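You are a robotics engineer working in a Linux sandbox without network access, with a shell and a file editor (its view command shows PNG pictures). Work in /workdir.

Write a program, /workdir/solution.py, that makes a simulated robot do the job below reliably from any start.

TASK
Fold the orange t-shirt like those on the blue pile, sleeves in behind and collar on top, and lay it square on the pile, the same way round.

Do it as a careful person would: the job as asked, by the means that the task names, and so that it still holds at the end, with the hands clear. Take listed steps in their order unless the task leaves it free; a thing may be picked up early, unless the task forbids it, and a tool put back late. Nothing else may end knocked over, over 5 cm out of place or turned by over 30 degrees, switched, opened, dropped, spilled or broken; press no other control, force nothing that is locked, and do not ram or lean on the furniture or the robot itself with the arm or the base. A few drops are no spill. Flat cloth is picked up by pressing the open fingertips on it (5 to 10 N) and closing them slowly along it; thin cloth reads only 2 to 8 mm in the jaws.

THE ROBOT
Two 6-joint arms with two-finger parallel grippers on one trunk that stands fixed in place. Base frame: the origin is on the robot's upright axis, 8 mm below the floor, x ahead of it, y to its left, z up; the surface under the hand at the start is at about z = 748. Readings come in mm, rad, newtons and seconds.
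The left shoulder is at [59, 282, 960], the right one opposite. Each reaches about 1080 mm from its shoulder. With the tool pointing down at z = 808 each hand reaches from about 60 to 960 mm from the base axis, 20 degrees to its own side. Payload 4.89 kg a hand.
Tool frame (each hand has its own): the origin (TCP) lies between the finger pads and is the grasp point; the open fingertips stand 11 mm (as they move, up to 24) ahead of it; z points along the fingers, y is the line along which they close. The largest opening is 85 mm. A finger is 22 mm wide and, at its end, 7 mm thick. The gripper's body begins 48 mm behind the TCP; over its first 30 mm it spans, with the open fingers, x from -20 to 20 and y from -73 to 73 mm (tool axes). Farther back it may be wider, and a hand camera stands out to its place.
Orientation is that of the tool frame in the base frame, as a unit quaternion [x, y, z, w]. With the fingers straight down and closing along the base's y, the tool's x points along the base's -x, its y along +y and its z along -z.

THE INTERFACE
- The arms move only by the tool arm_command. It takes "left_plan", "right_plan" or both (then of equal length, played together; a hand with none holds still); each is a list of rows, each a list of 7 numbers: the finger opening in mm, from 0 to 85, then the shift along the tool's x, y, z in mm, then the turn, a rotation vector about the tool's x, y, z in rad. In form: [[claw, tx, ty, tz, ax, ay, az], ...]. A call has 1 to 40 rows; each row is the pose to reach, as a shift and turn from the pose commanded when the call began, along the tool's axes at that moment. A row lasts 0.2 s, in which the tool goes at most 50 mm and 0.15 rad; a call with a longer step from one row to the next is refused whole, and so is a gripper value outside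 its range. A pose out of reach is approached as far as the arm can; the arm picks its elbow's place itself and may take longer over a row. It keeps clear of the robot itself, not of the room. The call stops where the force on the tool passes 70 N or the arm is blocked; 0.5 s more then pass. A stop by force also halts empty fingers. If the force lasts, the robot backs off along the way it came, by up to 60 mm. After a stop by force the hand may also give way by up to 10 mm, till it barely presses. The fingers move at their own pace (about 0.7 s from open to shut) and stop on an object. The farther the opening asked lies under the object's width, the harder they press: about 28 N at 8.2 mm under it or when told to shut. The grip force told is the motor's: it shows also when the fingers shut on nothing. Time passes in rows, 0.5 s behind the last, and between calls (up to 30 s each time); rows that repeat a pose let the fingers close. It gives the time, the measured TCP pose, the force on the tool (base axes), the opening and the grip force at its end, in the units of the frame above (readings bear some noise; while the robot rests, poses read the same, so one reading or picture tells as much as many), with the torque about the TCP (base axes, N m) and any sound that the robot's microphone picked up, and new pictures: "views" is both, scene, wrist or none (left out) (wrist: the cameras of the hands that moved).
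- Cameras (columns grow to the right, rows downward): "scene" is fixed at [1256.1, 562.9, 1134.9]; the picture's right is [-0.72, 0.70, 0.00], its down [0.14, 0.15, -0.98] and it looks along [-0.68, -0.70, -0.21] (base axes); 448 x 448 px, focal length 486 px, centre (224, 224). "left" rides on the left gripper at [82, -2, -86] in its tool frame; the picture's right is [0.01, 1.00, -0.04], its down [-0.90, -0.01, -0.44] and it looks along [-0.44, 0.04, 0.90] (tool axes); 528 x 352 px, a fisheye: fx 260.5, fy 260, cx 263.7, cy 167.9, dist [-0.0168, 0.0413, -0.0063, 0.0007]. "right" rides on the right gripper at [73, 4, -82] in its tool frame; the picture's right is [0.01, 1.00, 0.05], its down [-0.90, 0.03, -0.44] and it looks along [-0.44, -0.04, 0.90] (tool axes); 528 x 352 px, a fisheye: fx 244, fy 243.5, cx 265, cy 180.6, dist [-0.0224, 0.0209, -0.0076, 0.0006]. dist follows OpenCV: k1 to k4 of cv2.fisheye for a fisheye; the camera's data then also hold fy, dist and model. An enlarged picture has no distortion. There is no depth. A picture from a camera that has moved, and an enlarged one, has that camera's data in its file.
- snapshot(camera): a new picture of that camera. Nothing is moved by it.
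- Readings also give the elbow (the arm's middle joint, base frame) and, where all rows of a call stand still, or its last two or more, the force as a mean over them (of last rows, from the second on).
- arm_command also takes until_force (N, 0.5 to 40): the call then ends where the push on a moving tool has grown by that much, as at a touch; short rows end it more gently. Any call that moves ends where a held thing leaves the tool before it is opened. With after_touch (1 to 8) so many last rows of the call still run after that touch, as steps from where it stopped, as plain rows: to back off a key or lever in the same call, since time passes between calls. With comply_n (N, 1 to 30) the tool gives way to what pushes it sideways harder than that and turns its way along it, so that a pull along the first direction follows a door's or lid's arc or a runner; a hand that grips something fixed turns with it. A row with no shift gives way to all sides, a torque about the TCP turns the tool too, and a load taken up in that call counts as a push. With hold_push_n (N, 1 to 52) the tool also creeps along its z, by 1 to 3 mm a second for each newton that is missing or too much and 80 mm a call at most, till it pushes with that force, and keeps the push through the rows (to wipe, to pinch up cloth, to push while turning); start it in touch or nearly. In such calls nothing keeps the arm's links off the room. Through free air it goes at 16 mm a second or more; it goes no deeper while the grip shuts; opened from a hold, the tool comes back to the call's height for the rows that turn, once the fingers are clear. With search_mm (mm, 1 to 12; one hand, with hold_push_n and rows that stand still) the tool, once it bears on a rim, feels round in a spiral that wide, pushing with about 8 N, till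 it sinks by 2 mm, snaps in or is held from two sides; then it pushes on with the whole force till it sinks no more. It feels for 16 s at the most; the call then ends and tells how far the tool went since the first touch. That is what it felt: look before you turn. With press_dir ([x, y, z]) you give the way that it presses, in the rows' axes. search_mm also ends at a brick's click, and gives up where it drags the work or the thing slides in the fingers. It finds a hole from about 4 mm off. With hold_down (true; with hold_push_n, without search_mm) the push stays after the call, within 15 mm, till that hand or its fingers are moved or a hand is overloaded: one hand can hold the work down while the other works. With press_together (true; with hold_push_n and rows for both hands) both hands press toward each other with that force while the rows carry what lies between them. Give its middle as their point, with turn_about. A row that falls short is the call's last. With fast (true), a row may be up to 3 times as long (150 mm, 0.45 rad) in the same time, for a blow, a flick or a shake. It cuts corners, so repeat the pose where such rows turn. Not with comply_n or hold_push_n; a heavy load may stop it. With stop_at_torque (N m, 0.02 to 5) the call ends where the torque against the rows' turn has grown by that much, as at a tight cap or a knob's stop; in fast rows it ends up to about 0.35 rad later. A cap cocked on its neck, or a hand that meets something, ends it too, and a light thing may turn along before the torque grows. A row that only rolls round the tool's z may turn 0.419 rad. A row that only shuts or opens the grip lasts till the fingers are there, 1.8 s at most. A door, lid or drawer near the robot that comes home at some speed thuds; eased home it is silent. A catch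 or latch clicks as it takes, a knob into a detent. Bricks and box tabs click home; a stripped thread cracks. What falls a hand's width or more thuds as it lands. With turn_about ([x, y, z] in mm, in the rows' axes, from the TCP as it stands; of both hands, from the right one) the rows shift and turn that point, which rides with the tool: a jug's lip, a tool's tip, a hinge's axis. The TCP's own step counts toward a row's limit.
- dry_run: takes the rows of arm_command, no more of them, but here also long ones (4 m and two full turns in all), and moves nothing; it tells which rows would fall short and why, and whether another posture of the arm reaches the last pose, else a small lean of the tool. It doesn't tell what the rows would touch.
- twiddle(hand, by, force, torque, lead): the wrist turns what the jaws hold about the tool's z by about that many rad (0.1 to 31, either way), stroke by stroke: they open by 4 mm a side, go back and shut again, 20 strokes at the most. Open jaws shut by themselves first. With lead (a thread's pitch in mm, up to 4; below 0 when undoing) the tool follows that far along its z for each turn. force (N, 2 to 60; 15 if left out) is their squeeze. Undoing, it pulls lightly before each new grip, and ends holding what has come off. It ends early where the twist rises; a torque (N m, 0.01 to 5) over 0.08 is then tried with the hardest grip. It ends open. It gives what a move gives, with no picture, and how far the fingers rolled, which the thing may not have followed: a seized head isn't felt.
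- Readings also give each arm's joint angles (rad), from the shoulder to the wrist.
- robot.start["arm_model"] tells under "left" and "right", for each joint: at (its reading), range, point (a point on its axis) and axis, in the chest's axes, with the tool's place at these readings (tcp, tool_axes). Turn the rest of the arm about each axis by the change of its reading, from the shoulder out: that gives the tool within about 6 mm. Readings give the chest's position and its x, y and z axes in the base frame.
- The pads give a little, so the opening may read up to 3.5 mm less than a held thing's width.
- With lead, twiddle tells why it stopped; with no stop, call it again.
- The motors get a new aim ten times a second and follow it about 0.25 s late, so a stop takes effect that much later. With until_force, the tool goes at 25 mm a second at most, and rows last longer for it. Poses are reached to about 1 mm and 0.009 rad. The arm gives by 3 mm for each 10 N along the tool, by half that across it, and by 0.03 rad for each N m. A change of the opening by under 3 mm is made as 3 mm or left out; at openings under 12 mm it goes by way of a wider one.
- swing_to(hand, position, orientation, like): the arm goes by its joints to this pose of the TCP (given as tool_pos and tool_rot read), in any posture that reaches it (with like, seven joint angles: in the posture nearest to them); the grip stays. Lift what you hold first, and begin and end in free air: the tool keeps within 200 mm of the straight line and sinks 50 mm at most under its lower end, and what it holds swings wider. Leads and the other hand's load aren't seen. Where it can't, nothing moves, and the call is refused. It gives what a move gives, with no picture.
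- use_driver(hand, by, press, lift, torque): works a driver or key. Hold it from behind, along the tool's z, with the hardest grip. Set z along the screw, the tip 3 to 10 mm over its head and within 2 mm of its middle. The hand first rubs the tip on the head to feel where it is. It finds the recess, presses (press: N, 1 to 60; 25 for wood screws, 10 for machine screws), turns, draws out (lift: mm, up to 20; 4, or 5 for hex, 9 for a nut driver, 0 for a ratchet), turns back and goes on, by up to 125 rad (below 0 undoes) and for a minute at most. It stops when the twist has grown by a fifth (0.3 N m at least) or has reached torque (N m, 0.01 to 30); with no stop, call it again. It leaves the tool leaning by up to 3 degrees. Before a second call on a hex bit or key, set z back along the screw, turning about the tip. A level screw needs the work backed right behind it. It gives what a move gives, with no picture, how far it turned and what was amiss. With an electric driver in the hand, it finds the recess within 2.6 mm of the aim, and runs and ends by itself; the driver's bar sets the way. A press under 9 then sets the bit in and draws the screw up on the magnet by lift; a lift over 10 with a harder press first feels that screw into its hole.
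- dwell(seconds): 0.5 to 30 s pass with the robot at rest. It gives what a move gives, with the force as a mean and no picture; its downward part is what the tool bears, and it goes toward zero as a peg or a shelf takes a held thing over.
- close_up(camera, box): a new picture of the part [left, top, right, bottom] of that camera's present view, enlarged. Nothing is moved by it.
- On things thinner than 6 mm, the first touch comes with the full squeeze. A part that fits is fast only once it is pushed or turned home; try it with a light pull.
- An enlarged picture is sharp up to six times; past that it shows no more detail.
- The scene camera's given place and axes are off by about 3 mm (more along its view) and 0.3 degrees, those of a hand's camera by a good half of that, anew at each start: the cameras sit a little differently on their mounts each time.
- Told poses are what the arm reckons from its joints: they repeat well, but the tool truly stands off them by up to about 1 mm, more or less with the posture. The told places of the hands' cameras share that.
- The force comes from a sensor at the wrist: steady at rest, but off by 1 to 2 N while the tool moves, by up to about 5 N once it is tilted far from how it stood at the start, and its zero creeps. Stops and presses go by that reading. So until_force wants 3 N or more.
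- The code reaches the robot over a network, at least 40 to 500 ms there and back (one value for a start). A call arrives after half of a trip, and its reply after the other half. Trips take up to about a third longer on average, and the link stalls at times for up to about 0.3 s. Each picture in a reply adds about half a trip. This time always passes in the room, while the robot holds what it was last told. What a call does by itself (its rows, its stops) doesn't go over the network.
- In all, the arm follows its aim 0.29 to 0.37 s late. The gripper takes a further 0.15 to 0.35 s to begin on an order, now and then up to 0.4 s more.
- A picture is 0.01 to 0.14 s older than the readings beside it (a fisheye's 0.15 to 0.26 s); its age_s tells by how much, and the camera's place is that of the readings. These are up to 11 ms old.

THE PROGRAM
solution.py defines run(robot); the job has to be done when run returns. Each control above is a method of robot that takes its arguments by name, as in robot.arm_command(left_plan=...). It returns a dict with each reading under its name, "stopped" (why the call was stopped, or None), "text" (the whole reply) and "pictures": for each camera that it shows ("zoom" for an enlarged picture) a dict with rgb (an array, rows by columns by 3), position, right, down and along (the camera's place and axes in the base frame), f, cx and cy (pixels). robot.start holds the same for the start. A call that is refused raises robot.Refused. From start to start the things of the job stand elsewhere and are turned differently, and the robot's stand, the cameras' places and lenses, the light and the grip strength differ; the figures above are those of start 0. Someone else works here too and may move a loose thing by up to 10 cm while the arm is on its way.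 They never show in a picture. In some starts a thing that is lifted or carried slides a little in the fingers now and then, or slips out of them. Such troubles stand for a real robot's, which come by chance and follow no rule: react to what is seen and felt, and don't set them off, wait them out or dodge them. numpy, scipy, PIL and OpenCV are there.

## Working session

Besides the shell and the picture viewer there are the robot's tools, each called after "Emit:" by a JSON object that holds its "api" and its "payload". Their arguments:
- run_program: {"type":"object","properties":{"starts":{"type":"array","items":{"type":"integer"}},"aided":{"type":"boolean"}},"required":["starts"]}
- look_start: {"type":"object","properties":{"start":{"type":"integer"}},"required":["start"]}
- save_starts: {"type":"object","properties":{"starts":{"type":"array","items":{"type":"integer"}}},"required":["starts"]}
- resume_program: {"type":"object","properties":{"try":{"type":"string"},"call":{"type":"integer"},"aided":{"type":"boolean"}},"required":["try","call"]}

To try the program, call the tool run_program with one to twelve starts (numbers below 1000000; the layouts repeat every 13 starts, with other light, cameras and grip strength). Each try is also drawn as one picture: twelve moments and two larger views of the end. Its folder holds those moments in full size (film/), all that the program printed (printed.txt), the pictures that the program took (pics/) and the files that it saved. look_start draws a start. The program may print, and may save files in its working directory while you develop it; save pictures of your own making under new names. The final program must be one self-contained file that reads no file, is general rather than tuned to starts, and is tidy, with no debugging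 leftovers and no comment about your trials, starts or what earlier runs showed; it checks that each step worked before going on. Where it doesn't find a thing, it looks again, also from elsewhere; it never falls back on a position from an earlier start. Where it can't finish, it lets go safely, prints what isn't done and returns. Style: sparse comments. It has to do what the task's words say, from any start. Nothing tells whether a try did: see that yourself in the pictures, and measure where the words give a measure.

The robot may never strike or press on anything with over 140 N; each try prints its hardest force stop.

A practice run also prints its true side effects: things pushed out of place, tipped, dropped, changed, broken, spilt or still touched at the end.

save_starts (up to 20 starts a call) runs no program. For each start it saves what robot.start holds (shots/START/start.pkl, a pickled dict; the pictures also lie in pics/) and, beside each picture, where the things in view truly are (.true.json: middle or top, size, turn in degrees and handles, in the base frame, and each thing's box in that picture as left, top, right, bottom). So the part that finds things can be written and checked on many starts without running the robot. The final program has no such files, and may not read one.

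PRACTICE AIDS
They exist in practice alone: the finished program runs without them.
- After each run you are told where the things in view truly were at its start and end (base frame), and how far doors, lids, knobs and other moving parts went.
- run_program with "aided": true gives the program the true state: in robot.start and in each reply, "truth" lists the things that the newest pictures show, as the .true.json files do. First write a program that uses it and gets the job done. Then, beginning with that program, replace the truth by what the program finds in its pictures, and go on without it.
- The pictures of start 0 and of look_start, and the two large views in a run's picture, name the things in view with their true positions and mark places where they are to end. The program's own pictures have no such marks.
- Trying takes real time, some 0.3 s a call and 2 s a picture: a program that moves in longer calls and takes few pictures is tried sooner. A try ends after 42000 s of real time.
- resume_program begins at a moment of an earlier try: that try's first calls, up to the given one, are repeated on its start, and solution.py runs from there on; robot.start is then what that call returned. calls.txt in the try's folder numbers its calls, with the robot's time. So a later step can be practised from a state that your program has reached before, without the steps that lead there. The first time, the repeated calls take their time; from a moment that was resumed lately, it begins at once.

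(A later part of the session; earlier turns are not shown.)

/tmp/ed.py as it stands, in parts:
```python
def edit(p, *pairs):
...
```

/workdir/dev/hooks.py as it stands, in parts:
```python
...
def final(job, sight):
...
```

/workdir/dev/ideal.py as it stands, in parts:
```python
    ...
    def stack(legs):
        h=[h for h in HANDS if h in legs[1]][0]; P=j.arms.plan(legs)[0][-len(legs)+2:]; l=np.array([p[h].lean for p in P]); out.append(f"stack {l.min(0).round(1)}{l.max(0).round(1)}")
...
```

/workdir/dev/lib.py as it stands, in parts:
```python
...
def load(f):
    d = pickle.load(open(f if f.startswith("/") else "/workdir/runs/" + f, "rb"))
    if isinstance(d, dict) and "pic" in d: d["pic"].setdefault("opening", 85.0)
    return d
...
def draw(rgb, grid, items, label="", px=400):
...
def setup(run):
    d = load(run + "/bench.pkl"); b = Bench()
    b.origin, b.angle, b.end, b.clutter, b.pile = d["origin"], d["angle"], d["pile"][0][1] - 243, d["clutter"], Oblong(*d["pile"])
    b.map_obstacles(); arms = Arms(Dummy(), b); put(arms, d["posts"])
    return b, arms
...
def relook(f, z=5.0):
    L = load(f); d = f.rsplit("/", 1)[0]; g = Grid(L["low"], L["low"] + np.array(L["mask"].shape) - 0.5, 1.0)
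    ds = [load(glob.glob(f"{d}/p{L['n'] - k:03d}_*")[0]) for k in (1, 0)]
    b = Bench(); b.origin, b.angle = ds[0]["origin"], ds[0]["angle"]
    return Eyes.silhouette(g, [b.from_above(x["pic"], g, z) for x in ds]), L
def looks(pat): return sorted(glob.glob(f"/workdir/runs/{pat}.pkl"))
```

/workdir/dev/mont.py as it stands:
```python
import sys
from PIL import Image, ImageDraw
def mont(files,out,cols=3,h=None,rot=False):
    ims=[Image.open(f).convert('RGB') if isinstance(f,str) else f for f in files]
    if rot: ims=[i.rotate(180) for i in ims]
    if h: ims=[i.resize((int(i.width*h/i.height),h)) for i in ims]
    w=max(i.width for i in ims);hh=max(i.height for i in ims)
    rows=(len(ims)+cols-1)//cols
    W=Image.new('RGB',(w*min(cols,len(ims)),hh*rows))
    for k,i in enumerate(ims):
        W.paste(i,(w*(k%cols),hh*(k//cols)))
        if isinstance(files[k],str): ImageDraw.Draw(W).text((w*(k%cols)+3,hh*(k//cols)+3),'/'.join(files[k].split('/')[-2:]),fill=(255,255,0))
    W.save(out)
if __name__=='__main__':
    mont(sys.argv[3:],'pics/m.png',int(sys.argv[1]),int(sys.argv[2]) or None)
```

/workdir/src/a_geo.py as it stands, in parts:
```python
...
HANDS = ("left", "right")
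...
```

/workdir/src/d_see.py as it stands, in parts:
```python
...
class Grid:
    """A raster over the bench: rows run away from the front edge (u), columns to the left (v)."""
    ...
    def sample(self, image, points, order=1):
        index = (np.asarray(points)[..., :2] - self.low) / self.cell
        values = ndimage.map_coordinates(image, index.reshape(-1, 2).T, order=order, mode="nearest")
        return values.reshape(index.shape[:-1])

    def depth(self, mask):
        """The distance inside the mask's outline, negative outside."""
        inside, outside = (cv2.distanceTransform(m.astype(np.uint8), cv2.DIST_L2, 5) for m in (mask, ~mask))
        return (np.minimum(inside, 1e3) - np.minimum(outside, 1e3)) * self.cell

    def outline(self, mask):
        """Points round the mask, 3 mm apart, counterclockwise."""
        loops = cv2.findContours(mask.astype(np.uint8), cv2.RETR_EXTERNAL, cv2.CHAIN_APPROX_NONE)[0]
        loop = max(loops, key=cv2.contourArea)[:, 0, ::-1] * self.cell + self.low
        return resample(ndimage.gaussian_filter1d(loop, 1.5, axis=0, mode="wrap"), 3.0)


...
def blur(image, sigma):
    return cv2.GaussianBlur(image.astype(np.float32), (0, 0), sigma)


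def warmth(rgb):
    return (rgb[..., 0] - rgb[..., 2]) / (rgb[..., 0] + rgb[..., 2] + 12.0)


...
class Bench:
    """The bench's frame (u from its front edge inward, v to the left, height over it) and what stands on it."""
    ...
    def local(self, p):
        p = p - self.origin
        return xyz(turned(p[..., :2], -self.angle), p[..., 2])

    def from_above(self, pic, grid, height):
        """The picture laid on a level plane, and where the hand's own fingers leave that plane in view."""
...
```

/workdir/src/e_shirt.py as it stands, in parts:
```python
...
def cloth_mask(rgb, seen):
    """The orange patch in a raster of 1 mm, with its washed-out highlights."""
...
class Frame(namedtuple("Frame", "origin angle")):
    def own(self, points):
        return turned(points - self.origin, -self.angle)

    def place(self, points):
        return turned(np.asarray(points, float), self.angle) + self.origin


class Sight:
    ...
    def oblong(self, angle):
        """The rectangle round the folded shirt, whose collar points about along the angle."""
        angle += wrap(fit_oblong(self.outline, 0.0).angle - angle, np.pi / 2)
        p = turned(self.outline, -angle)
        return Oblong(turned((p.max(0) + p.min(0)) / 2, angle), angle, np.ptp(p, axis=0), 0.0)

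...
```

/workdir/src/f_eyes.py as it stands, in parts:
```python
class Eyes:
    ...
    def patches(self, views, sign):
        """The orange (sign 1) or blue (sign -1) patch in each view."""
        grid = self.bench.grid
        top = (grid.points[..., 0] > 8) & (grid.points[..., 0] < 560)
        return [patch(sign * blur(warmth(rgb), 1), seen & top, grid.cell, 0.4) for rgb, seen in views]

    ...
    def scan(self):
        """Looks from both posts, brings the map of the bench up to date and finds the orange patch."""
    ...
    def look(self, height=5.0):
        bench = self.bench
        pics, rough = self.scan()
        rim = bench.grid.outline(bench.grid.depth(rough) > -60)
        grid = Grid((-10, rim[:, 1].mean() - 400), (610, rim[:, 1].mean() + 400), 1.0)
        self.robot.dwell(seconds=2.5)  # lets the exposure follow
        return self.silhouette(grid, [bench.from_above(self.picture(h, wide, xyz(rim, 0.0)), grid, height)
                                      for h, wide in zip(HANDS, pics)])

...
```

```bash
cd /workdir; cat > /tmp/pile.py <<'E'
exec(open('/workdir/dev/lib.py').read())
run=sys.argv[1]; b,arms=setup(run); last={}
for f in sorted(glob.glob(f'/workdir/runs/{run}/p0*.pkl')):
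    d=load(f)
    for o in d['truth']:
        if o['name'].startswith('orange') or 'centre' not in o: continue
        t=b.local(np.array(o['centre'],float)).round().astype(int).tolist()
        if last.get(o['name'])!=t: print(f[-16:],o['name'],t); last[o['name']]=t
print([o['name'] for o in load(sorted(glob.glob(f'/workdir/runs/{run}/p0*.pkl'))[-3])['truth']])
E
python3 /tmp/pile.py 035_start112
```

```text
2/p007_right.pkl folded blue t-shirt [196, -318, 31]
2/p007_right.pkl enamel shade [114, 547, 13]
2/p007_right.pkl shade ring [91, 404, 9]
2/p007_right.pkl folded blue t-shirt [206, -325, 10]
2/p008_right.pkl folded blue t-shirt [196, -318, 31]
2/p008_right.pkl folded blue t-shirt [206, -325, 10]
['orange t-shirt']
```

View /workdir/runs/035_start112/film.png

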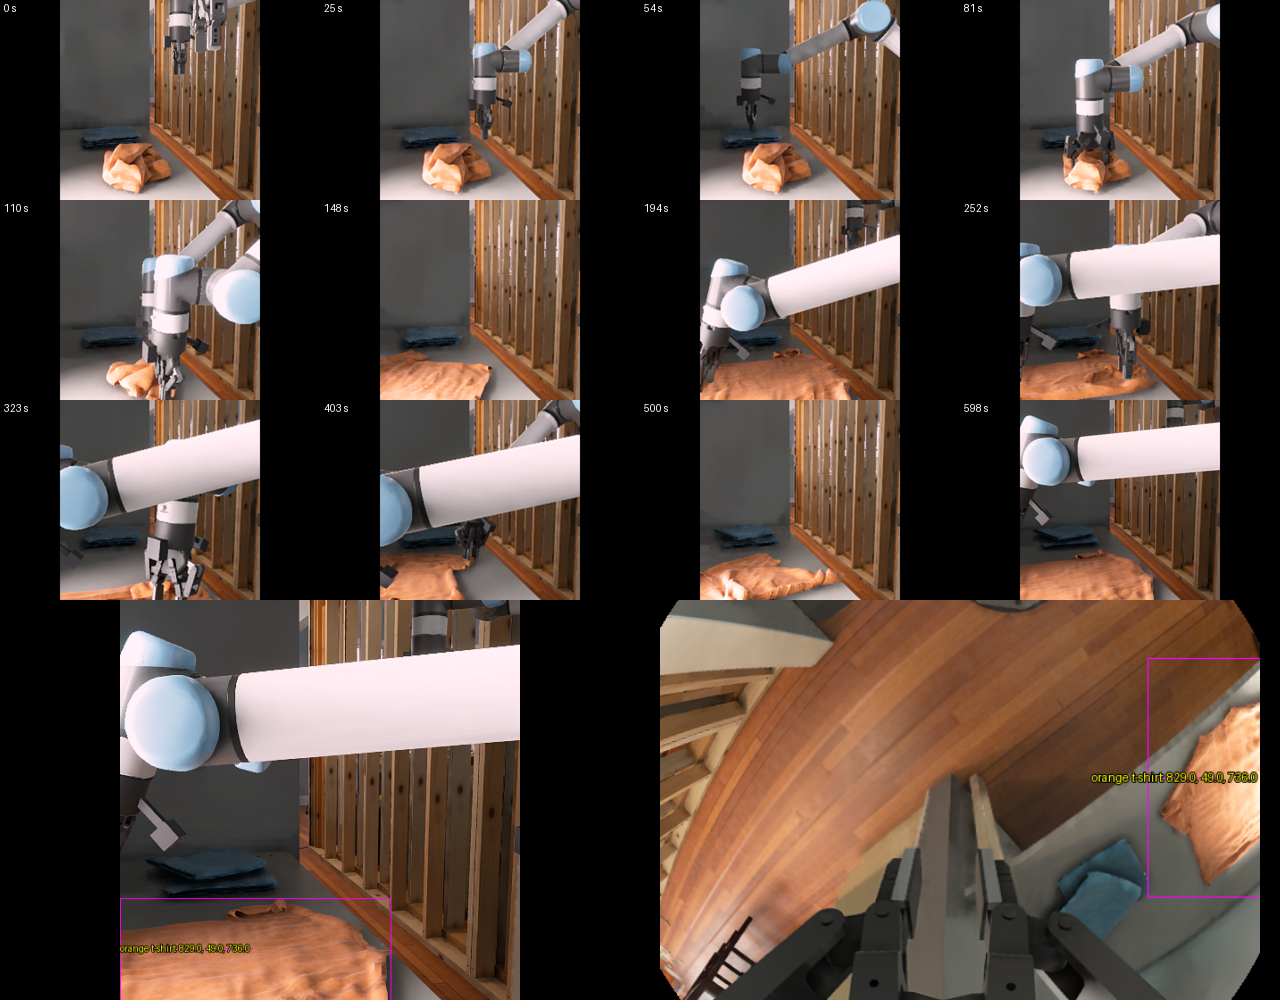

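```bash
cd /workdir; grep "^   t=" runs/035_start112/log.txt | awk -F'[= ]+' '$3>388 && $3<446' | sed 's/\.0\b//g; s/, /,/g; s/real=[0-9]* //' | cut -c1-200; ls runs/035_start112/film; python3 - <<'E'
exec(open('/workdir/dev/lib.py').read())
b,arms=setup('035_start112'); print(b.pile,b.angle)
ims=[]
for n in (33,37,45,49):
    ps={h:load(glob.glob(f'/workdir/runs/035_start112/p{n+k:03d}_*')[0])['pic'] for k,h in enumerate(HANDS)}
    ims+= [Image.fromarray(p['rgb']) for p in ps.values()]
mont(ims,4,260) if 0 else None
W=Image.new('RGB',(528*4,352*2))
for k,i in enumerate(ims): W.paste(i,(528*(k//2),352*(k%2)))
W.resize((1584,528)).save('/workdir/pics/m.png')
E
```

```text
   t=391.3 n=15 l: [40.3,150.9,530] y=-0.00 ln=[0.26,-0] e=1 F=[0.7,-0.1,-0.9] o=85.3 r: [39.9,-149.7,530.1] y=0.00 ln=[0.26,0] e=0.3 F=[-0.5,-0.3,-0.1] o=85.3 
   t=403.5 n=21 l: [408,218.3,0.5] y=-0.47 ln=[0.05,-0.16] e=1.1 F=[0.2,0.1,2.1] o=25.9 r: [97,-72.7,0.5] y=-1.20 ln=[0.11,0.04] e=2 F=[-0.1,0.4,1.7] o=25.9 
   t=405.8 n=1 l: [408,218.3,0.5] y=-0.47 ln=[0.05,-0.16] e=2 F=[0.3,-1.2,3.6] o=2.9 r: [97,-72.7,0.5] y=-1.20 ln=[0.11,0.04] e=2.1 F=[0.9,0.4,2.7] o=2.5 
   t=411.1 n=20 l: [40,202,480] y=0.35 ln=[0,0] e=1.1 F=[0.2,-0.4,-1.6] o=2.5 r: [40,-194,480] y=-0.38 ln=[0,0] e=0.7 F=[0.1,0.6,-0.2] o=2.5 
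   t=415.8 n=18 l: [40,254,480] y=0.35 ln=[0,0] e=1.3 F=[0.6,-2.2,-1.8] o=2.5 r: [40,-246,480] y=-0.38 ln=[0,0] e=0.3 F=[-0.7,1.6,-0.5] o=2.5 
   t=417.1 n=1 l: [30,254,480] y=0.35 ln=[0,0] e=1.2 F=[1.1,-1.5,-1] o=2.5 r: [30,-246,480] y=-0.38 ln=[0,0] e=0.7 F=[-0.2,1.2,-0.5] o=2.5 
   t=424.7 n=32 l: [410,254,12] y=0.35 ln=[0.14,-0.03] e=1.2 F=[0.8,-2.3,-0.7] o=2.5 r: [410,-246,12] y=-0.38 ln=[0.5,-0.07] e=1.6 F=[-1.4,2,0] o=2.5 
   t=426.4 n=1 l: [410,254,12] y=0.35 ln=[0.14,-0.03] e=0.9 F=[0.5,0,-0.9] o=26.3 r: [410,-246,12] y=-0.38 ln=[0.5,-0.07] e=2.4 F=[-0.9,0.8,0.1] o=26.3 
   t=428.7 n=5 l: [426,253.6,102.2] y=0.35 ln=[0.14,-0.03] e=0.5 F=[1.3,0.2,-1.1] o=26.3 r: [426.4,-246.8,102.4] y=-0.38 ln=[0.67,-0.29] e=0.9 F=[-1,0.9,0.3] o=26.3 
   t=433.8 n=20 l: [365,4,30] y=-0.47 ln=[0.35,-0.18] e=0.7 F=[0.4,0.6,-0.9] o=50.4 r: [-268.9,-367.1,330.3] y=-0.73 ln=[0,0] e=0.4 F=[-0.5,0,0] o=26.3 
   t=436.9 n=11 l: [365.5,4.2,1.2] y=-0.47 ln=[0.35,-0.18] e=0 F=[0.3,0.9,0.5] o=50.4 r: [-269,-366.9,330.7] y=-0.73 ln=[0,0] e=0 F=[-0.2,-0.1,0.1] o=26.3 
   t=438.1 n=1 l: [365,4,-0.8] y=-0.47 ln=[0.35,-0.18] e=1.6 F=[0.4,1.4,2.3] o=50.4 r: [-269,-366.9,330.7] y=-0.73 ln=[0,0] e=0 F=[-0.4,0.1,0] o=26.3 
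   t=440.2 n=5 l: [404.9,3.9,99.6] y=-0.47 ln=[0.36,-0.4] e=0.4 F=[0.5,0.9,-1] o=50.4 r: [-269,-367,330.7] y=-0.73 ln=[0,0] e=0.1 F=[-0.5,0,0.2] o=26.3 
   t=445.2 n=15 l: [40,149.8,529.2] y=-0.00 ln=[0.27,-0] e=0.8 F=[0.3,0.4,-1.1] o=85.3 r: [40.4,-150.1,529] y=-0.00 ln=[0.26,-0] e=1.1 F=[-0.7,0.5,0.1] o=85 
00_0s.png
01_25s.png
02_54s.png
03_81s.png
04_110s.png
05_148s.png
06_194s.png
07_252s.png
08_323s.png
09_403s.png
10_500s.png
11_598s.png
Oblong(middle=array([ 192.68374401, -319.77065458]), angle=np.float64(0.015404215086755713), size=array([216.43510424, 182.23664795]), height=np.float64(40.80626604420195)) 0.19683358041275478
```

View /workdir/pics/m.png

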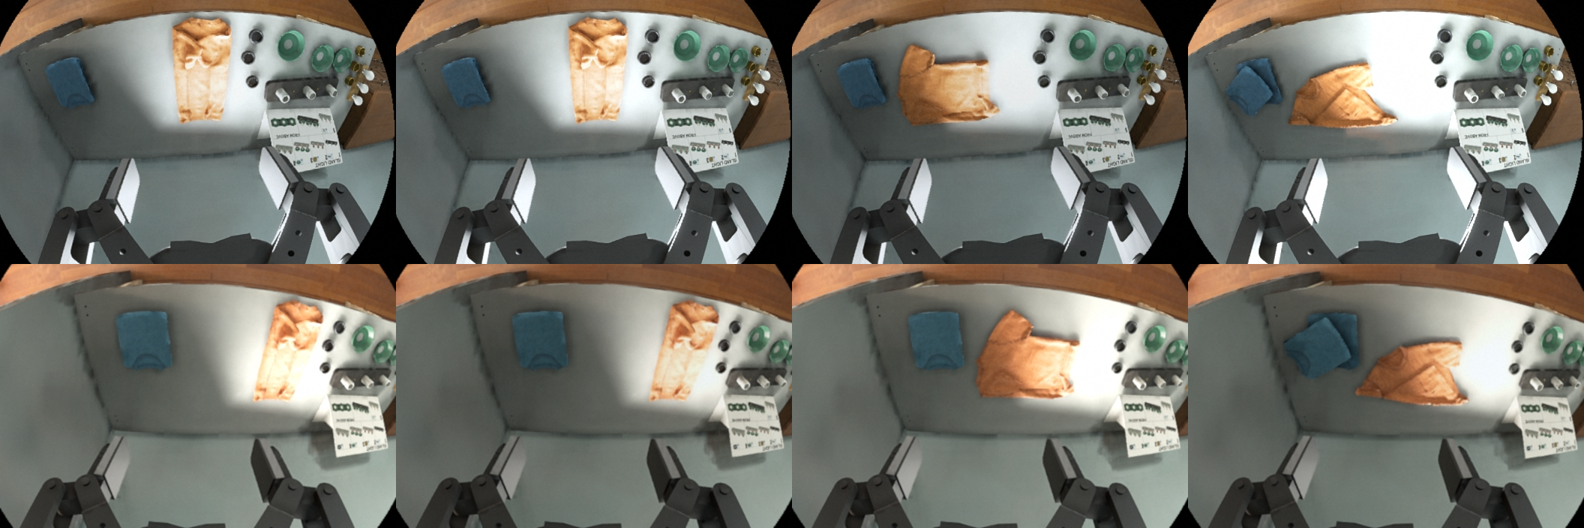

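```bash
cd /workdir; cat > /tmp/rough.py <<'E'
exec(open('/workdir/dev/lib.py').read())
from multiprocessing import Pool
def one(f):
    L=load(f); d=f.rsplit('/',1)[0]; n=L['n']
    ds=[load(glob.glob(f"{d}/p{n-3+k:03d}_*")[0]) for k in (0,1)]
    b=Bench(); b.origin,b.angle=ds[0]['origin'],ds[0]['angle']; g=b.grid
    views=[b.from_above(x['pic'],g,0.0) for x in ds]
    e=Eyes(None,None,b)
    top=(g.points[...,0]>8)&(g.points[...,0]<560)
    old=np.any(e.patches(views,1),0); new=np.any([cloth_mask(rgb,seen&top) for rgb,seen in views],0)
    G=Grid(L["low"], L["low"] + np.array(L["mask"].shape) - 0.5, 1.0); out=G.outline(L['mask']); D=G.depth(L['mask'])
    r=[]
    for m in (old,new):
        r+=[-g.sample(g.depth(m),out).min(), -G.sample(D,g.outline(m)).min()]
    return f[14:],np.round(r)
if __name__=='__main__':
    fs=looks('03[125]*/look*')
    with Pool(8) as p: R=p.map(one,fs)
    A=np.array([r for _,r in R]); print(len(R),np.percentile(A,[50,90,99,100],axis=0))
    for f,r in R:
        if r[0]>30 or r[2]>22 or r[3]>80: print(f,r)
E
nproc; time python3 /tmp/rough.py
```

```text
2
303 [[ 13.     8.     4.     9.  ]
 [ 76.6   14.    13.    15.  ]
 [150.88  18.98  85.76  48.9 ]
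 [205.    22.   125.    94.  ]]
031_start1/look020.pkl [35.  9.  3. 12.]
031_start1/look024.pkl [93.  8. 10. 12.]
031_start2/look024.pkl [33.  7.  5.  7.]
031_start3/look020.pkl [43.  8. 19.  8.]
031_start3/look024.pkl [36.  6. 18. 21.]
031_start6/look016.pkl [34.  6.  7.  7.]
031_start6/look020.pkl [94.  7. 24. 11.]
031_start7/look016.pkl [38.  6.  5.  7.]
031_start7/look020.pkl [112.   7.  16.   8.]
032_start0/look020.pkl [52.  9.  4.  8.]
032_start0/look024.pkl [41.  7.  2.  7.]
032_start0/look028.pkl [60.  5.  4.  7.]
032_start0/look032.pkl [48. 11.  4. 11.]
032_start0/look076.pkl [87.  6.  6.  5.]
032_start1/look024.pkl [94. 10.  5. 14.]
032_start1/look028.pkl [96. 10.  9. 14.]
032_start1/look032.pkl [63. 10.  1. 22.]
032_start1/look036.pkl [55. 10.  3. 15.]
032_start1/look040.pkl [62.  9.  3. 15.]
032_start1/look044.pkl [57. 11.  3. 17.]
032_start10/look024.pkl [37.  6.  7.  5.]
032_start10/look028.pkl [35.  9.  6.  8.]
032_start2/look020.pkl [41.  8.  9. 10.]
032_start2/look024.pkl [40.  8.  5. 13.]
032_start3/look020.pkl [97.  8. 69.  7.]
032_start3/look024.pkl [81.  7. 62.  8.]
032_start3/look028.pkl [ 66.   6. 121.   6.]
032_start3/look032.pkl [88.  7. 74.  6.]
032_start3/look036.pkl [41. 10. 11.  8.]
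032_start3/look040.pkl [47.  6. 13.  7.]
032_start3/look044.pkl [45.  9. 10.  8.]
032_start5/look016.pkl [36.  5.  5.  9.]
032_start5/look020.pkl [95.  8. 15.  9.]
032_start5/look024.pkl [106.   7.  13.  10.]
032_start5/look028.pkl [38.  8.  8.  9.]
032_start5/look032.pkl [63.  8. 11. 11.]
032_start5/look036.pkl [32.  8.  9. 10.]
032_start5/look040.pkl [34.  7. 10.  7.]
032_start7/look016.pkl [34.  7.  6. 10.]
032_start7/look020.pkl [151.   8.  13.   8.]
032_start7/look024.pkl [145.   6.  62.   8.]
032_start7/look028.pkl [43.  7.  7.  8.]
032_start7/look032.pkl [73.  7. 52.  7.]
032_start7/look036.pkl [54.  6.  7.  7.]
032_start8/look024.pkl [37.  6. 10.  8.]
032_start9/look024.pkl [80.  6.  8. 23.]
032_start9/look028.pkl [123.   7.  95.   6.]
032_start9/look032.pkl [118.   7.  23.  31.]
032_start9/look036.pkl [95.  6. 15. 12.]
032_start9/look040.pkl [87.  8. 17.  7.]
032_start9/look044.pkl [119.   9.  86.  10.]
035_start104/look020.pkl [79.  9. 16. 94.]
035_start104/look024.pkl [67.  7.  9. 11.]
035_start104/look028.pkl [49.  9. 13. 10.]
035_start104/look032.pkl [100.   7.  18.   9.]
035_start104/look036.pkl [74.  8.  6. 32.]
035_start106/look024.pkl [44.  8.  2.  7.]
035_start106/look028.pkl [45. 10.  2.  9.]
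035_start110/look020.pkl [77.  7.  9. 10.]
035_start110/look024.pkl [75.  6.  4. 40.]
035_start110/look028.pkl [99.  6.  9. 49.]
035_start110/look032.pkl [45.  7.  4.  9.]
035_start110/look036.pkl [41.  9.  8.  9.]
035_start110/look040.pkl [34.  9.  6.  9.]
035_start110/look044.pkl [35.  8.  6.  8.]
035_start110/look048.pkl [31.  9. 10.  8.]
035_start112/look016.pkl [33.  7. 13.  9.]
035_start112/look020.pkl [86.  8.  5.  7.]
035_start112/look024.pkl [68.  8. 27.  9.]
035_start112/look032.pkl [86.  9. 57. 10.]
035_start112/look036.pkl [179.   8.  33.  60.]
035_start112/look040.pkl [205.   6. 125.   7.]
035_start112/look044.pkl [159.   6.  16.  65.]
035_start112/look048.pkl [47.  7. 12.  8.]
035_start112/look052.pkl [32.  9.  3. 12.]
035_start112/look060.pkl [32.  6.  3. 11.]
035_start112/look064.pkl [53.  7.  7. 10.]
035_start114/look020.pkl [33.  7.  9.  7.]
035_start114/look024.pkl [89.  8. 32. 14.]
035_start114/look028.pkl [70.  7. 30. 10.]
035_start114/look032.pkl [84.  7.  5.  9.]
035_start114/look036.pkl [78. 12.  3. 13.]
real	0m56.395s
user	1m46.865s
sys	0m4.433s
```

```bash
cd /workdir; cat > /tmp/r2.py <<'E'
exec(open('/workdir/dev/lib.py').read())
ims=[]
for f in "032_start3/look028 032_start9/look028 032_start9/look044 035_start112/look040 035_start104/look020 032_start7/look024".split():
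    f=f'/workdir/runs/{f}.pkl'; L=load(f); d=f.rsplit('/',1)[0]; n=L['n']
    ds=[load(glob.glob(f"{d}/p{n-3+k:03d}_*")[0]) for k in (0,1)]
    b=Bench(); b.origin,b.angle=ds[0]['origin'],ds[0]['angle']; g=Grid((-20,-300),(600,450),2.0)
    for x in ds:
        rgb,seen=b.from_above(x['pic'],g,0.0); t=blur(warmth(rgb),1)
        ims.append(rgb[::-1,::-1].astype(np.uint8)); ims.append(cv2.applyColorMap(np.clip((t+0.03)*255/0.18,0,255).astype(np.uint8),cv2.COLORMAP_JET)[::-1,::-1,::-1])
Image.fromarray(np.vstack([np.hstack(ims[k:k+4]) for k in range(0,len(ims),4)])).resize((1100,1364)).save('/workdir/pics/m.png')
E
python3 /tmp/r2.py
```

```text
(no output)
```

View /workdir/pics/m.png

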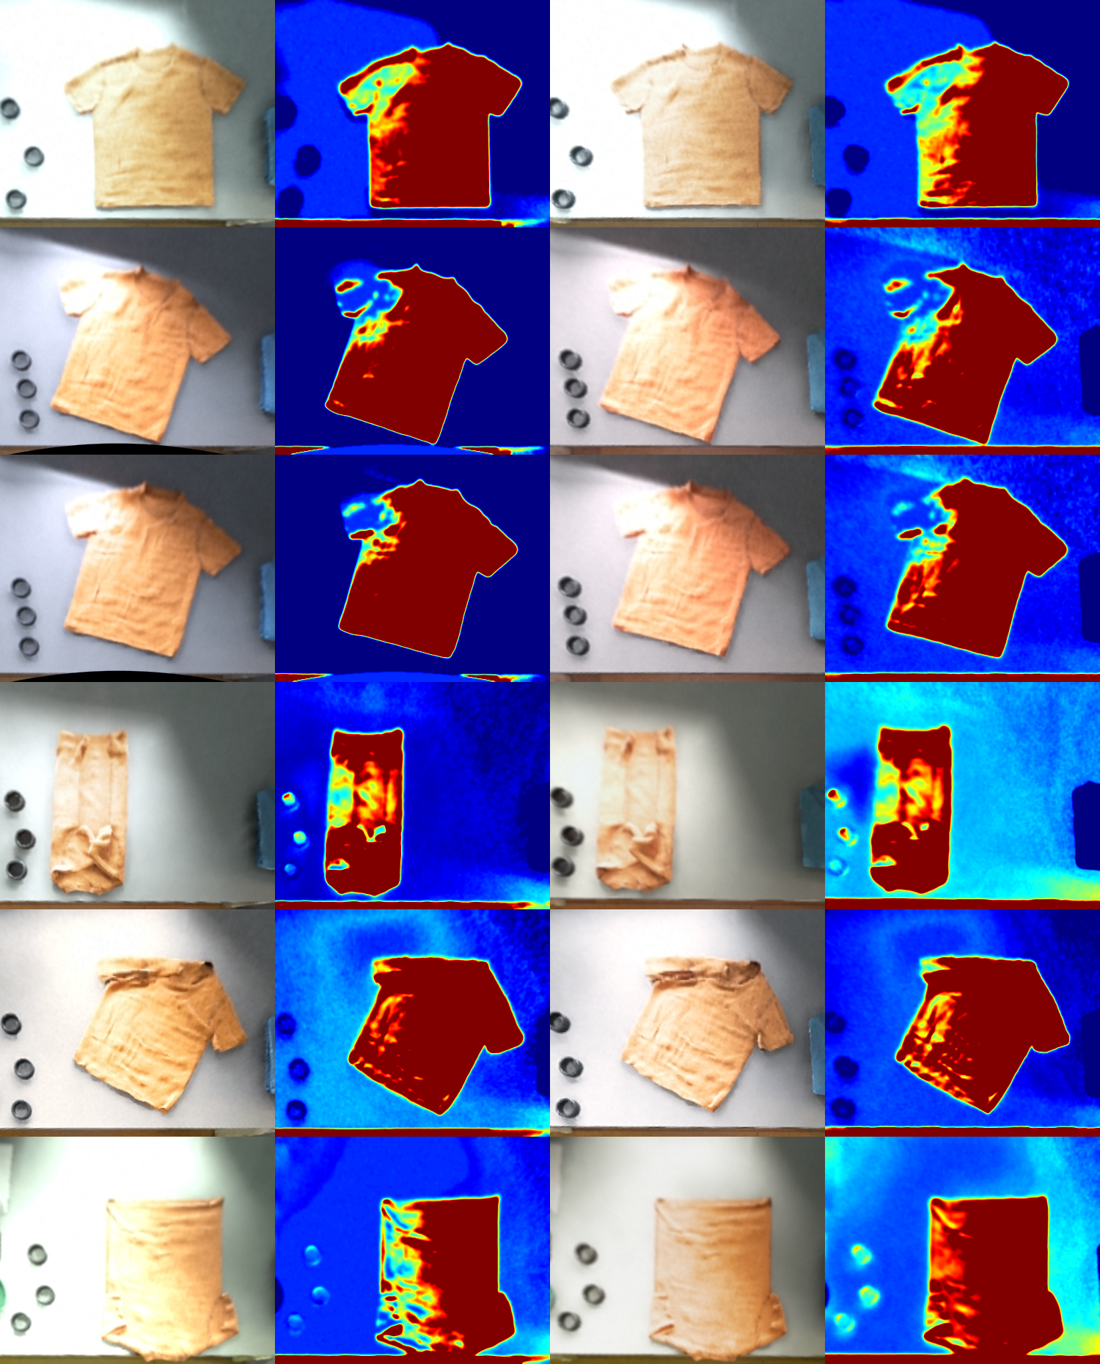

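```bash
cd /workdir; sed -i 's/new=np.any(\[cloth_mask(rgb,seen&top) for rgb,seen in views\],0)/new=np.any([patch(blur(warmth(rgb),1),seen\&top,2.0,float(sys.argv[1])) for rgb,seen in views],0)/; s/if r\[0\]>30 or r\[2\]>22 or r\[3\]>80/if r[2]>25 or r[3]>60/; s/Pool(8)/Pool(2)/' /tmp/rough.py; python3 /tmp/rough.py 0.2;  python3 /tmp/rough.py 0.15
```

```text
303 [[ 13.     8.     3.    12.  ]
 [ 76.6   14.    23.    18.  ]
 [150.88  18.98  64.98  44.62]
 [205.    22.   103.   104.  ]]
031_start7/look020.pkl [112.   7.  31.  11.]
032_start1/look024.pkl [94. 10. 46. 14.]
032_start1/look028.pkl [96. 10. 58. 13.]
032_start1/look032.pkl [63. 10. 47. 12.]
032_start1/look044.pkl [57. 11. 27. 14.]
032_start3/look024.pkl [81.  7. 39. 10.]
032_start5/look020.pkl [95.  8. 27. 12.]
032_start5/look024.pkl [106.   7.  30.  10.]
032_start7/look020.pkl [151.   8.  64.  12.]
032_start7/look024.pkl [145.   6.  50.   9.]
032_start7/look032.pkl [73.  7. 28.  9.]
032_start9/look024.pkl [80.  6. 35.  9.]
032_start9/look028.pkl [123.   7.  86.  15.]
032_start9/look032.pkl [118.   7. 103.  13.]
032_start9/look036.pkl [95.  6. 65.  9.]
032_start9/look040.pkl [87.  8. 55. 11.]
032_start9/look044.pkl [119.   9.  76.  15.]
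035_start110/look024.pkl [75.  6. 42.  9.]
035_start110/look028.pkl [99.  6. 64. 45.]
035_start110/look036.pkl [41.  9. 26. 12.]
035_start112/look024.pkl [68.  8. 31. 12.]
035_start112/look036.pkl [179.   8.  44.  87.]
035_start112/look040.pkl [205.   6.  44.  10.]
035_start112/look044.pkl [159.   6.  21. 104.]
035_start112/look052.pkl [32.  9.  6. 65.]
035_start114/look024.pkl [89.  8. 59. 12.]
035_start114/look032.pkl [84.  7. 46. 12.]
035_start114/look036.pkl [78. 12. 30. 15.]
303 [[ 13.     8.     2.    14.  ]
 [ 76.6   14.    12.8   20.  ]
 [150.88  18.98  40.   232.08]
 [205.    22.    98.   281.  ]]
031_start10/look020.pkl [ 21.   8.  -3. 187.]
032_start1/look024.pkl [94. 10. 37. 16.]
032_start1/look028.pkl [96. 10. 38. 13.]
032_start1/look032.pkl [63. 10. 40. 13.]
032_start10/look020.pkl [ 22.  12.   3. 233.]
032_start10/look024.pkl [ 37.   6.  -5. 242.]
032_start10/look028.pkl [ 35.   9.  -4. 281.]
032_start10/look032.pkl [ 10.  11.   3. 258.]
032_start7/look024.pkl [145.   6.  27.  10.]
032_start9/look028.pkl [123.   7.  80.  16.]
032_start9/look032.pkl [118.   7.  98.  16.]
032_start9/look036.pkl [ 95.   6.   3. 119.]
032_start9/look044.pkl [119.   9.  71.  17.]
035_start110/look024.pkl [75.  6. 33. 20.]
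035_start112/look036.pkl [179.   8.  20.  89.]
035_start112/look044.pkl [159.   6.  15. 105.]
035_start112/look052.pkl [32.  9.  4. 78.]
035_start114/look024.pkl [89.  8. 40. 14.]
```

```bash
cd /workdir; cat dev/ed.py; cd dev; python3 - <<'E'
from ed import edit
edit('f_eyes.py',
("seen & top, grid.cell, 0.4) for rgb, seen in views]","seen & top, grid.cell, 0.3 - 0.1 * sign) for rgb, seen in views]"),
("bench.grid.depth(rough) > -60","bench.grid.depth(rough) > -70"))
E
cd ..; cat > /tmp/lanes.py <<'E'
exec(open('/workdir/dev/lib.py').read())
from multiprocessing import Pool
def one(run):
    b, arms = setup(run); eyes = Eyes(None, arms, b); arms.move = lambda *a, **k: True; out=[]
    for f in sorted(glob.glob(f"/workdir/runs/{run}/look*.pkl")):
        n = load(f)["n"]; ps = {h: load(glob.glob(f"/workdir/runs/{run}/p{n - 3 + k:03d}_*")[0])["pic"] for k, h in enumerate(HANDS)}
        eyes.picture = lambda h: ps[h]; eyes.scan()
        room=b.grid.sample(b.room,np.c_[np.arange(0,420,10),np.full(42,b.lane)]).min()
        out.append(f"{b.lane:.0f}/{room:.0f}")
    return run,out
if __name__=='__main__':
    with Pool(2) as p:
        for r,o in p.map(one,[d.split('/')[-1] for d in sorted(glob.glob('/workdir/runs/'+sys.argv[1]))]): print(r,*o)
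E
python3 /tmp/lanes.py '03[25]*'
```

```text
def edit(p, *pairs):
    p='/workdir/src/'+p; s=open(p).read()
    for a,b in pairs:
        if isinstance(a,tuple):
            i=s.index(a[0]); j=s.index(a[1],i) if a[1] else len(s); s=s[:i]+b+s[j:]
        else:
            assert s.count(a)==1,(p,a,s.count(a)); s=s.replace(a,b)
    open(p,'w').write(s)
032_start0 50/300 50/300 50/300 50/300 50/300 50/300 50/300 50/300 50/300 50/300 50/300 50/300 50/300 50/300 50/300 50/300 50/300 50/300 50/300 50/300 50/300
032_start1 24/294 22/292 22/292 22/292 22/292 22/292 22/292 22/292 22/292 22/292 22/292
032_start10 76/286 74/285 74/285 76/286 76/286 76/286 76/286 76/286 76/286
032_start2 56/294 56/294 56/294 56/294 56/294 56/294 56/294 56/294 56/294 56/294 56/294 56/294 56/294 56/294 56/294 56/294 56/294 56/294 56/294 56/294 56/294 56/294 56/294 56/294 56/294 56/294 56/294 56/294 56/294 56/294 56/294 56/294 56/294 56/294 56/294 56/294 56/294 56/294 56/294
032_start3 38/286 38/286 38/286 38/286 40/288 38/286 38/286 38/286 38/286 38/286
032_start4 50/290 44/284 50/290 48/288 46/286 58/298 46/286 48/288 56/296
032_start5 -26/284 -26/284 -26/284 -26/284 -26/284 -26/284 -26/284 -26/284 -26/284
032_start7 4/292 2/290 4/292 4/292 2/290 2/290 2/290 2/290 2/290 2/290 4/292
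032_start8 62/288 62/288 62/288 62/288 62/288 62/288 62/288 62/288 62/288 62/288 62/288
032_start9 48/288 48/288 48/288 48/288 48/288 48/288 48/288 48/288 48/288 48/288 48/288 48/288 48/288 48/288 48/288
035_start104 52/300 52/300 52/300 52/300 52/300 52/300 52/300 54/302 52/300 52/300 52/300 52/300
035_start105 18/294 18/294 18/294 18/294 18/294 18/294 18/294 18/294 18/294 18/294
035_start106 52/294 52/294 52/294 52/294 52/294 52/294 52/294 52/294 52/294 52/294
035_start107 36/286 36/286 36/286 36/286 36/286 36/286 36/286 36/286 36/286
035_start108 46/284 46/284 46/284 46/284 46/284 48/286 46/284 46/284 46/284 46/284
035_start109 -30/284 -30/284 -30/284 -30/284 -30/284 -30/284 -30/284 -30/284
035_start110 16/302 16/302 16/302 16/302 16/302 16/302 16/302 16/302 16/302 16/302
035_start111 -2/290 -2/290 -2/290 -2/290 -2/290 -2/290 -2/290 -2/290 -2/290
035_start112 64/286 64/286 64/286 64/286 64/286 64/286 64/286 64/286 64/286 64/286 64/286 64/286 64/286 64/286
035_start113 46/288 46/288 46/288 46/288 46/288 46/288 46/288 46/288 46/288 46/288 46/288
035_start114 76/288 76/288 76/288 76/288 76/288 76/288 76/288 76/288 76/288 76/288 76/288 76/288
035_start116 -16/288 -18/286 -18/286 -18/286 -18/286 -16/288 -20/284 -16/288 -18/286
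```

```bash
cd /workdir; cat > /tmp/st.py <<'E'
exec(open('/workdir/dev/lib.py').read())
import re,os
pat=re.compile(r"l: (\[.*?\]) y=(\S+) ln=(\[.*?\]).*o=(\S+) r: (\[.*?\]) y=(\S+) ln=(\[.*?\]).*o=(\S+)")
ims=[]
for d in sorted(glob.glob('/workdir/runs/'+sys.argv[1])):
    if not os.path.exists(d+'/final.png'): continue
    run=d.split('/')[-1]; b,arms=setup(run); L=open(d+'/log.txt').read().split('\n')
    k=max(i for i,l in enumerate(L) if l.startswith('PEEK packet'))
    M=[[eval(x) for x in pat.search(l).groups()] for l in L[k+1:k+7] if pat.search(l)]
    i=0 if M[0][0][2]<20 else 4
    s,LL=relook(sorted(glob.glob(d+'/look*.pkl'))[-1],12.0); pk=s.oblong(b.pile.angle)
    print(run[4:],HANDS[i//4],'pk',pk.size.round(),f'{np.degrees(pk.angle-b.pile.angle):.0f}deg','off',b.pile.own(pk.middle).round(),'grip',pk.own(np.array(M[0][i][:2])).round(),'cm',pk.own(s.middle).round(),'ln',M[0][i+2],M[2][i+2],M[3][i+2],'o',M[1][i+3],[l[6:] for l in L if l.startswith('FINAL')][-1])
    g=Grid(pk.middle-160,pk.middle+160,1.0); im=np.stack([s.grid.sample(s.views[1][0][...,c],g.points) for c in range(3)],-1)
    ims+=[draw(im,g,[(np.array(M[0][i][:2]),(255,0,0),4),(pk.place(pk.size/2*[(1,1),(1,-1),(-1,1),(-1,-1)]),(0,255,0),3)],run[4:],300),Image.open(d+'/final.png').resize((300,300))]
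W=Image.new('RGB',(1800,300*((len(ims)+5)//6)))
for k,i in enumerate(ims): W.paste(i,(300*(k%6),300*(k//6)))
W.save('/workdir/pics/m.png')
E
cp /tmp/st.py dev/stacks.py; python3 dev/stacks.py '035*'
```

```text
start104 right pk [220. 195.] -6deg off [-16. 296.] grip [ -7. -79.] cm [-3.  1.] ln [0.03, 0.28] [0.0, 0.0] [0.0, 0.0] o 7.1 far/left [-10.  13.] near/right [14.  7.] size [211. 195.] turn 9 top 41
start105 right pk [234. 183.] 10deg off [-37. 380.] grip [-12. -76.] cm [-5. -1.] ln [-0.05, 0.27] [0.0, 0.0] [0.04, -0.45] o 6.9 far/left [ 4. -5.] near/right [ 9. 10.] size [227. 189.] turn 3 top 35
start106 right pk [233. 173.] -13deg off [ 17. 350.] grip [-15. -70.] cm [-8.  1.] ln [0.17, 0.25] [0.14, -0.02] [0.25, -0.1] o 5.7 far/left [9. 2.] near/right [-0.  7.] size [222. 188.] turn -3 top 35
start107 right pk [230. 191.] -0deg off [ 58. 505.] grip [ -7. -79.] cm [-4.  2.] ln [-0.0, 0.28] [0.0, 0.0] [0.0, 0.0] o 5.0 far/left [7. 3.] near/right [6. 4.] size [230. 192.] turn 3 top 37
start108 right pk [236. 184.] -1deg off [ 19. 290.] grip [ -5. -72.] cm [-5. -0.] ln [-0.0, 0.28] [0.0, 0.0] [0.0, 0.0] o 6.4 far/left [6. 7.] near/right [7. 4.] size [196. 223.] turn -86 top 38
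start109 right pk [226. 185.] -3deg off [ 53. 380.] grip [-13. -75.] cm [-8.  1.] ln [0.01, 0.28] [0.0, 0.0] [0.0, 0.0] o 6.0 far/left [-7.  6.] near/right [4. 8.] size [217. 194.] turn 4 top 36
start111 right pk [220. 183.] -1deg off [ 41. 556.] grip [  0. -72.] cm [-1.  1.] ln [0.12, 0.28] [0.0, 0.0] [0.0, 0.0] o 7.7 far/left [-6. 14.] near/right [14.  1.] size [223. 195.] turn 8 top 37
start113 left pk [235. 170.] 2deg off [ 17. 291.] grip [ -6. -68.] cm [-4.  1.] ln [-0.02, 0.28] [0.0, 0.0] [0.18, -0.2] o 5.4 far/left [20. -1.] near/right [-5.  0.] size [235. 180.] turn 1 top 38
start114 right pk [224. 198.] 7deg off [ 10. 284.] grip [-10. -83.] cm [-5. -1.] ln [-0.04, 0.28] [0.0, 0.0] [0.0, 0.0] o 6.0 far/left [-9. 12.] near/right [ 6. 11.] size [214. 206.] turn 3 top 40
start116 right pk [227. 193.] -10deg off [ 42. 481.] grip [-11. -80.] cm [-4. -0.] ln [0.04, 0.28] [0.0, 0.0] [0.0, 0.0] o 6.5 far/left [1. 8.] near/right [12. 18.] size [222. 200.] turn 6 top 36
```

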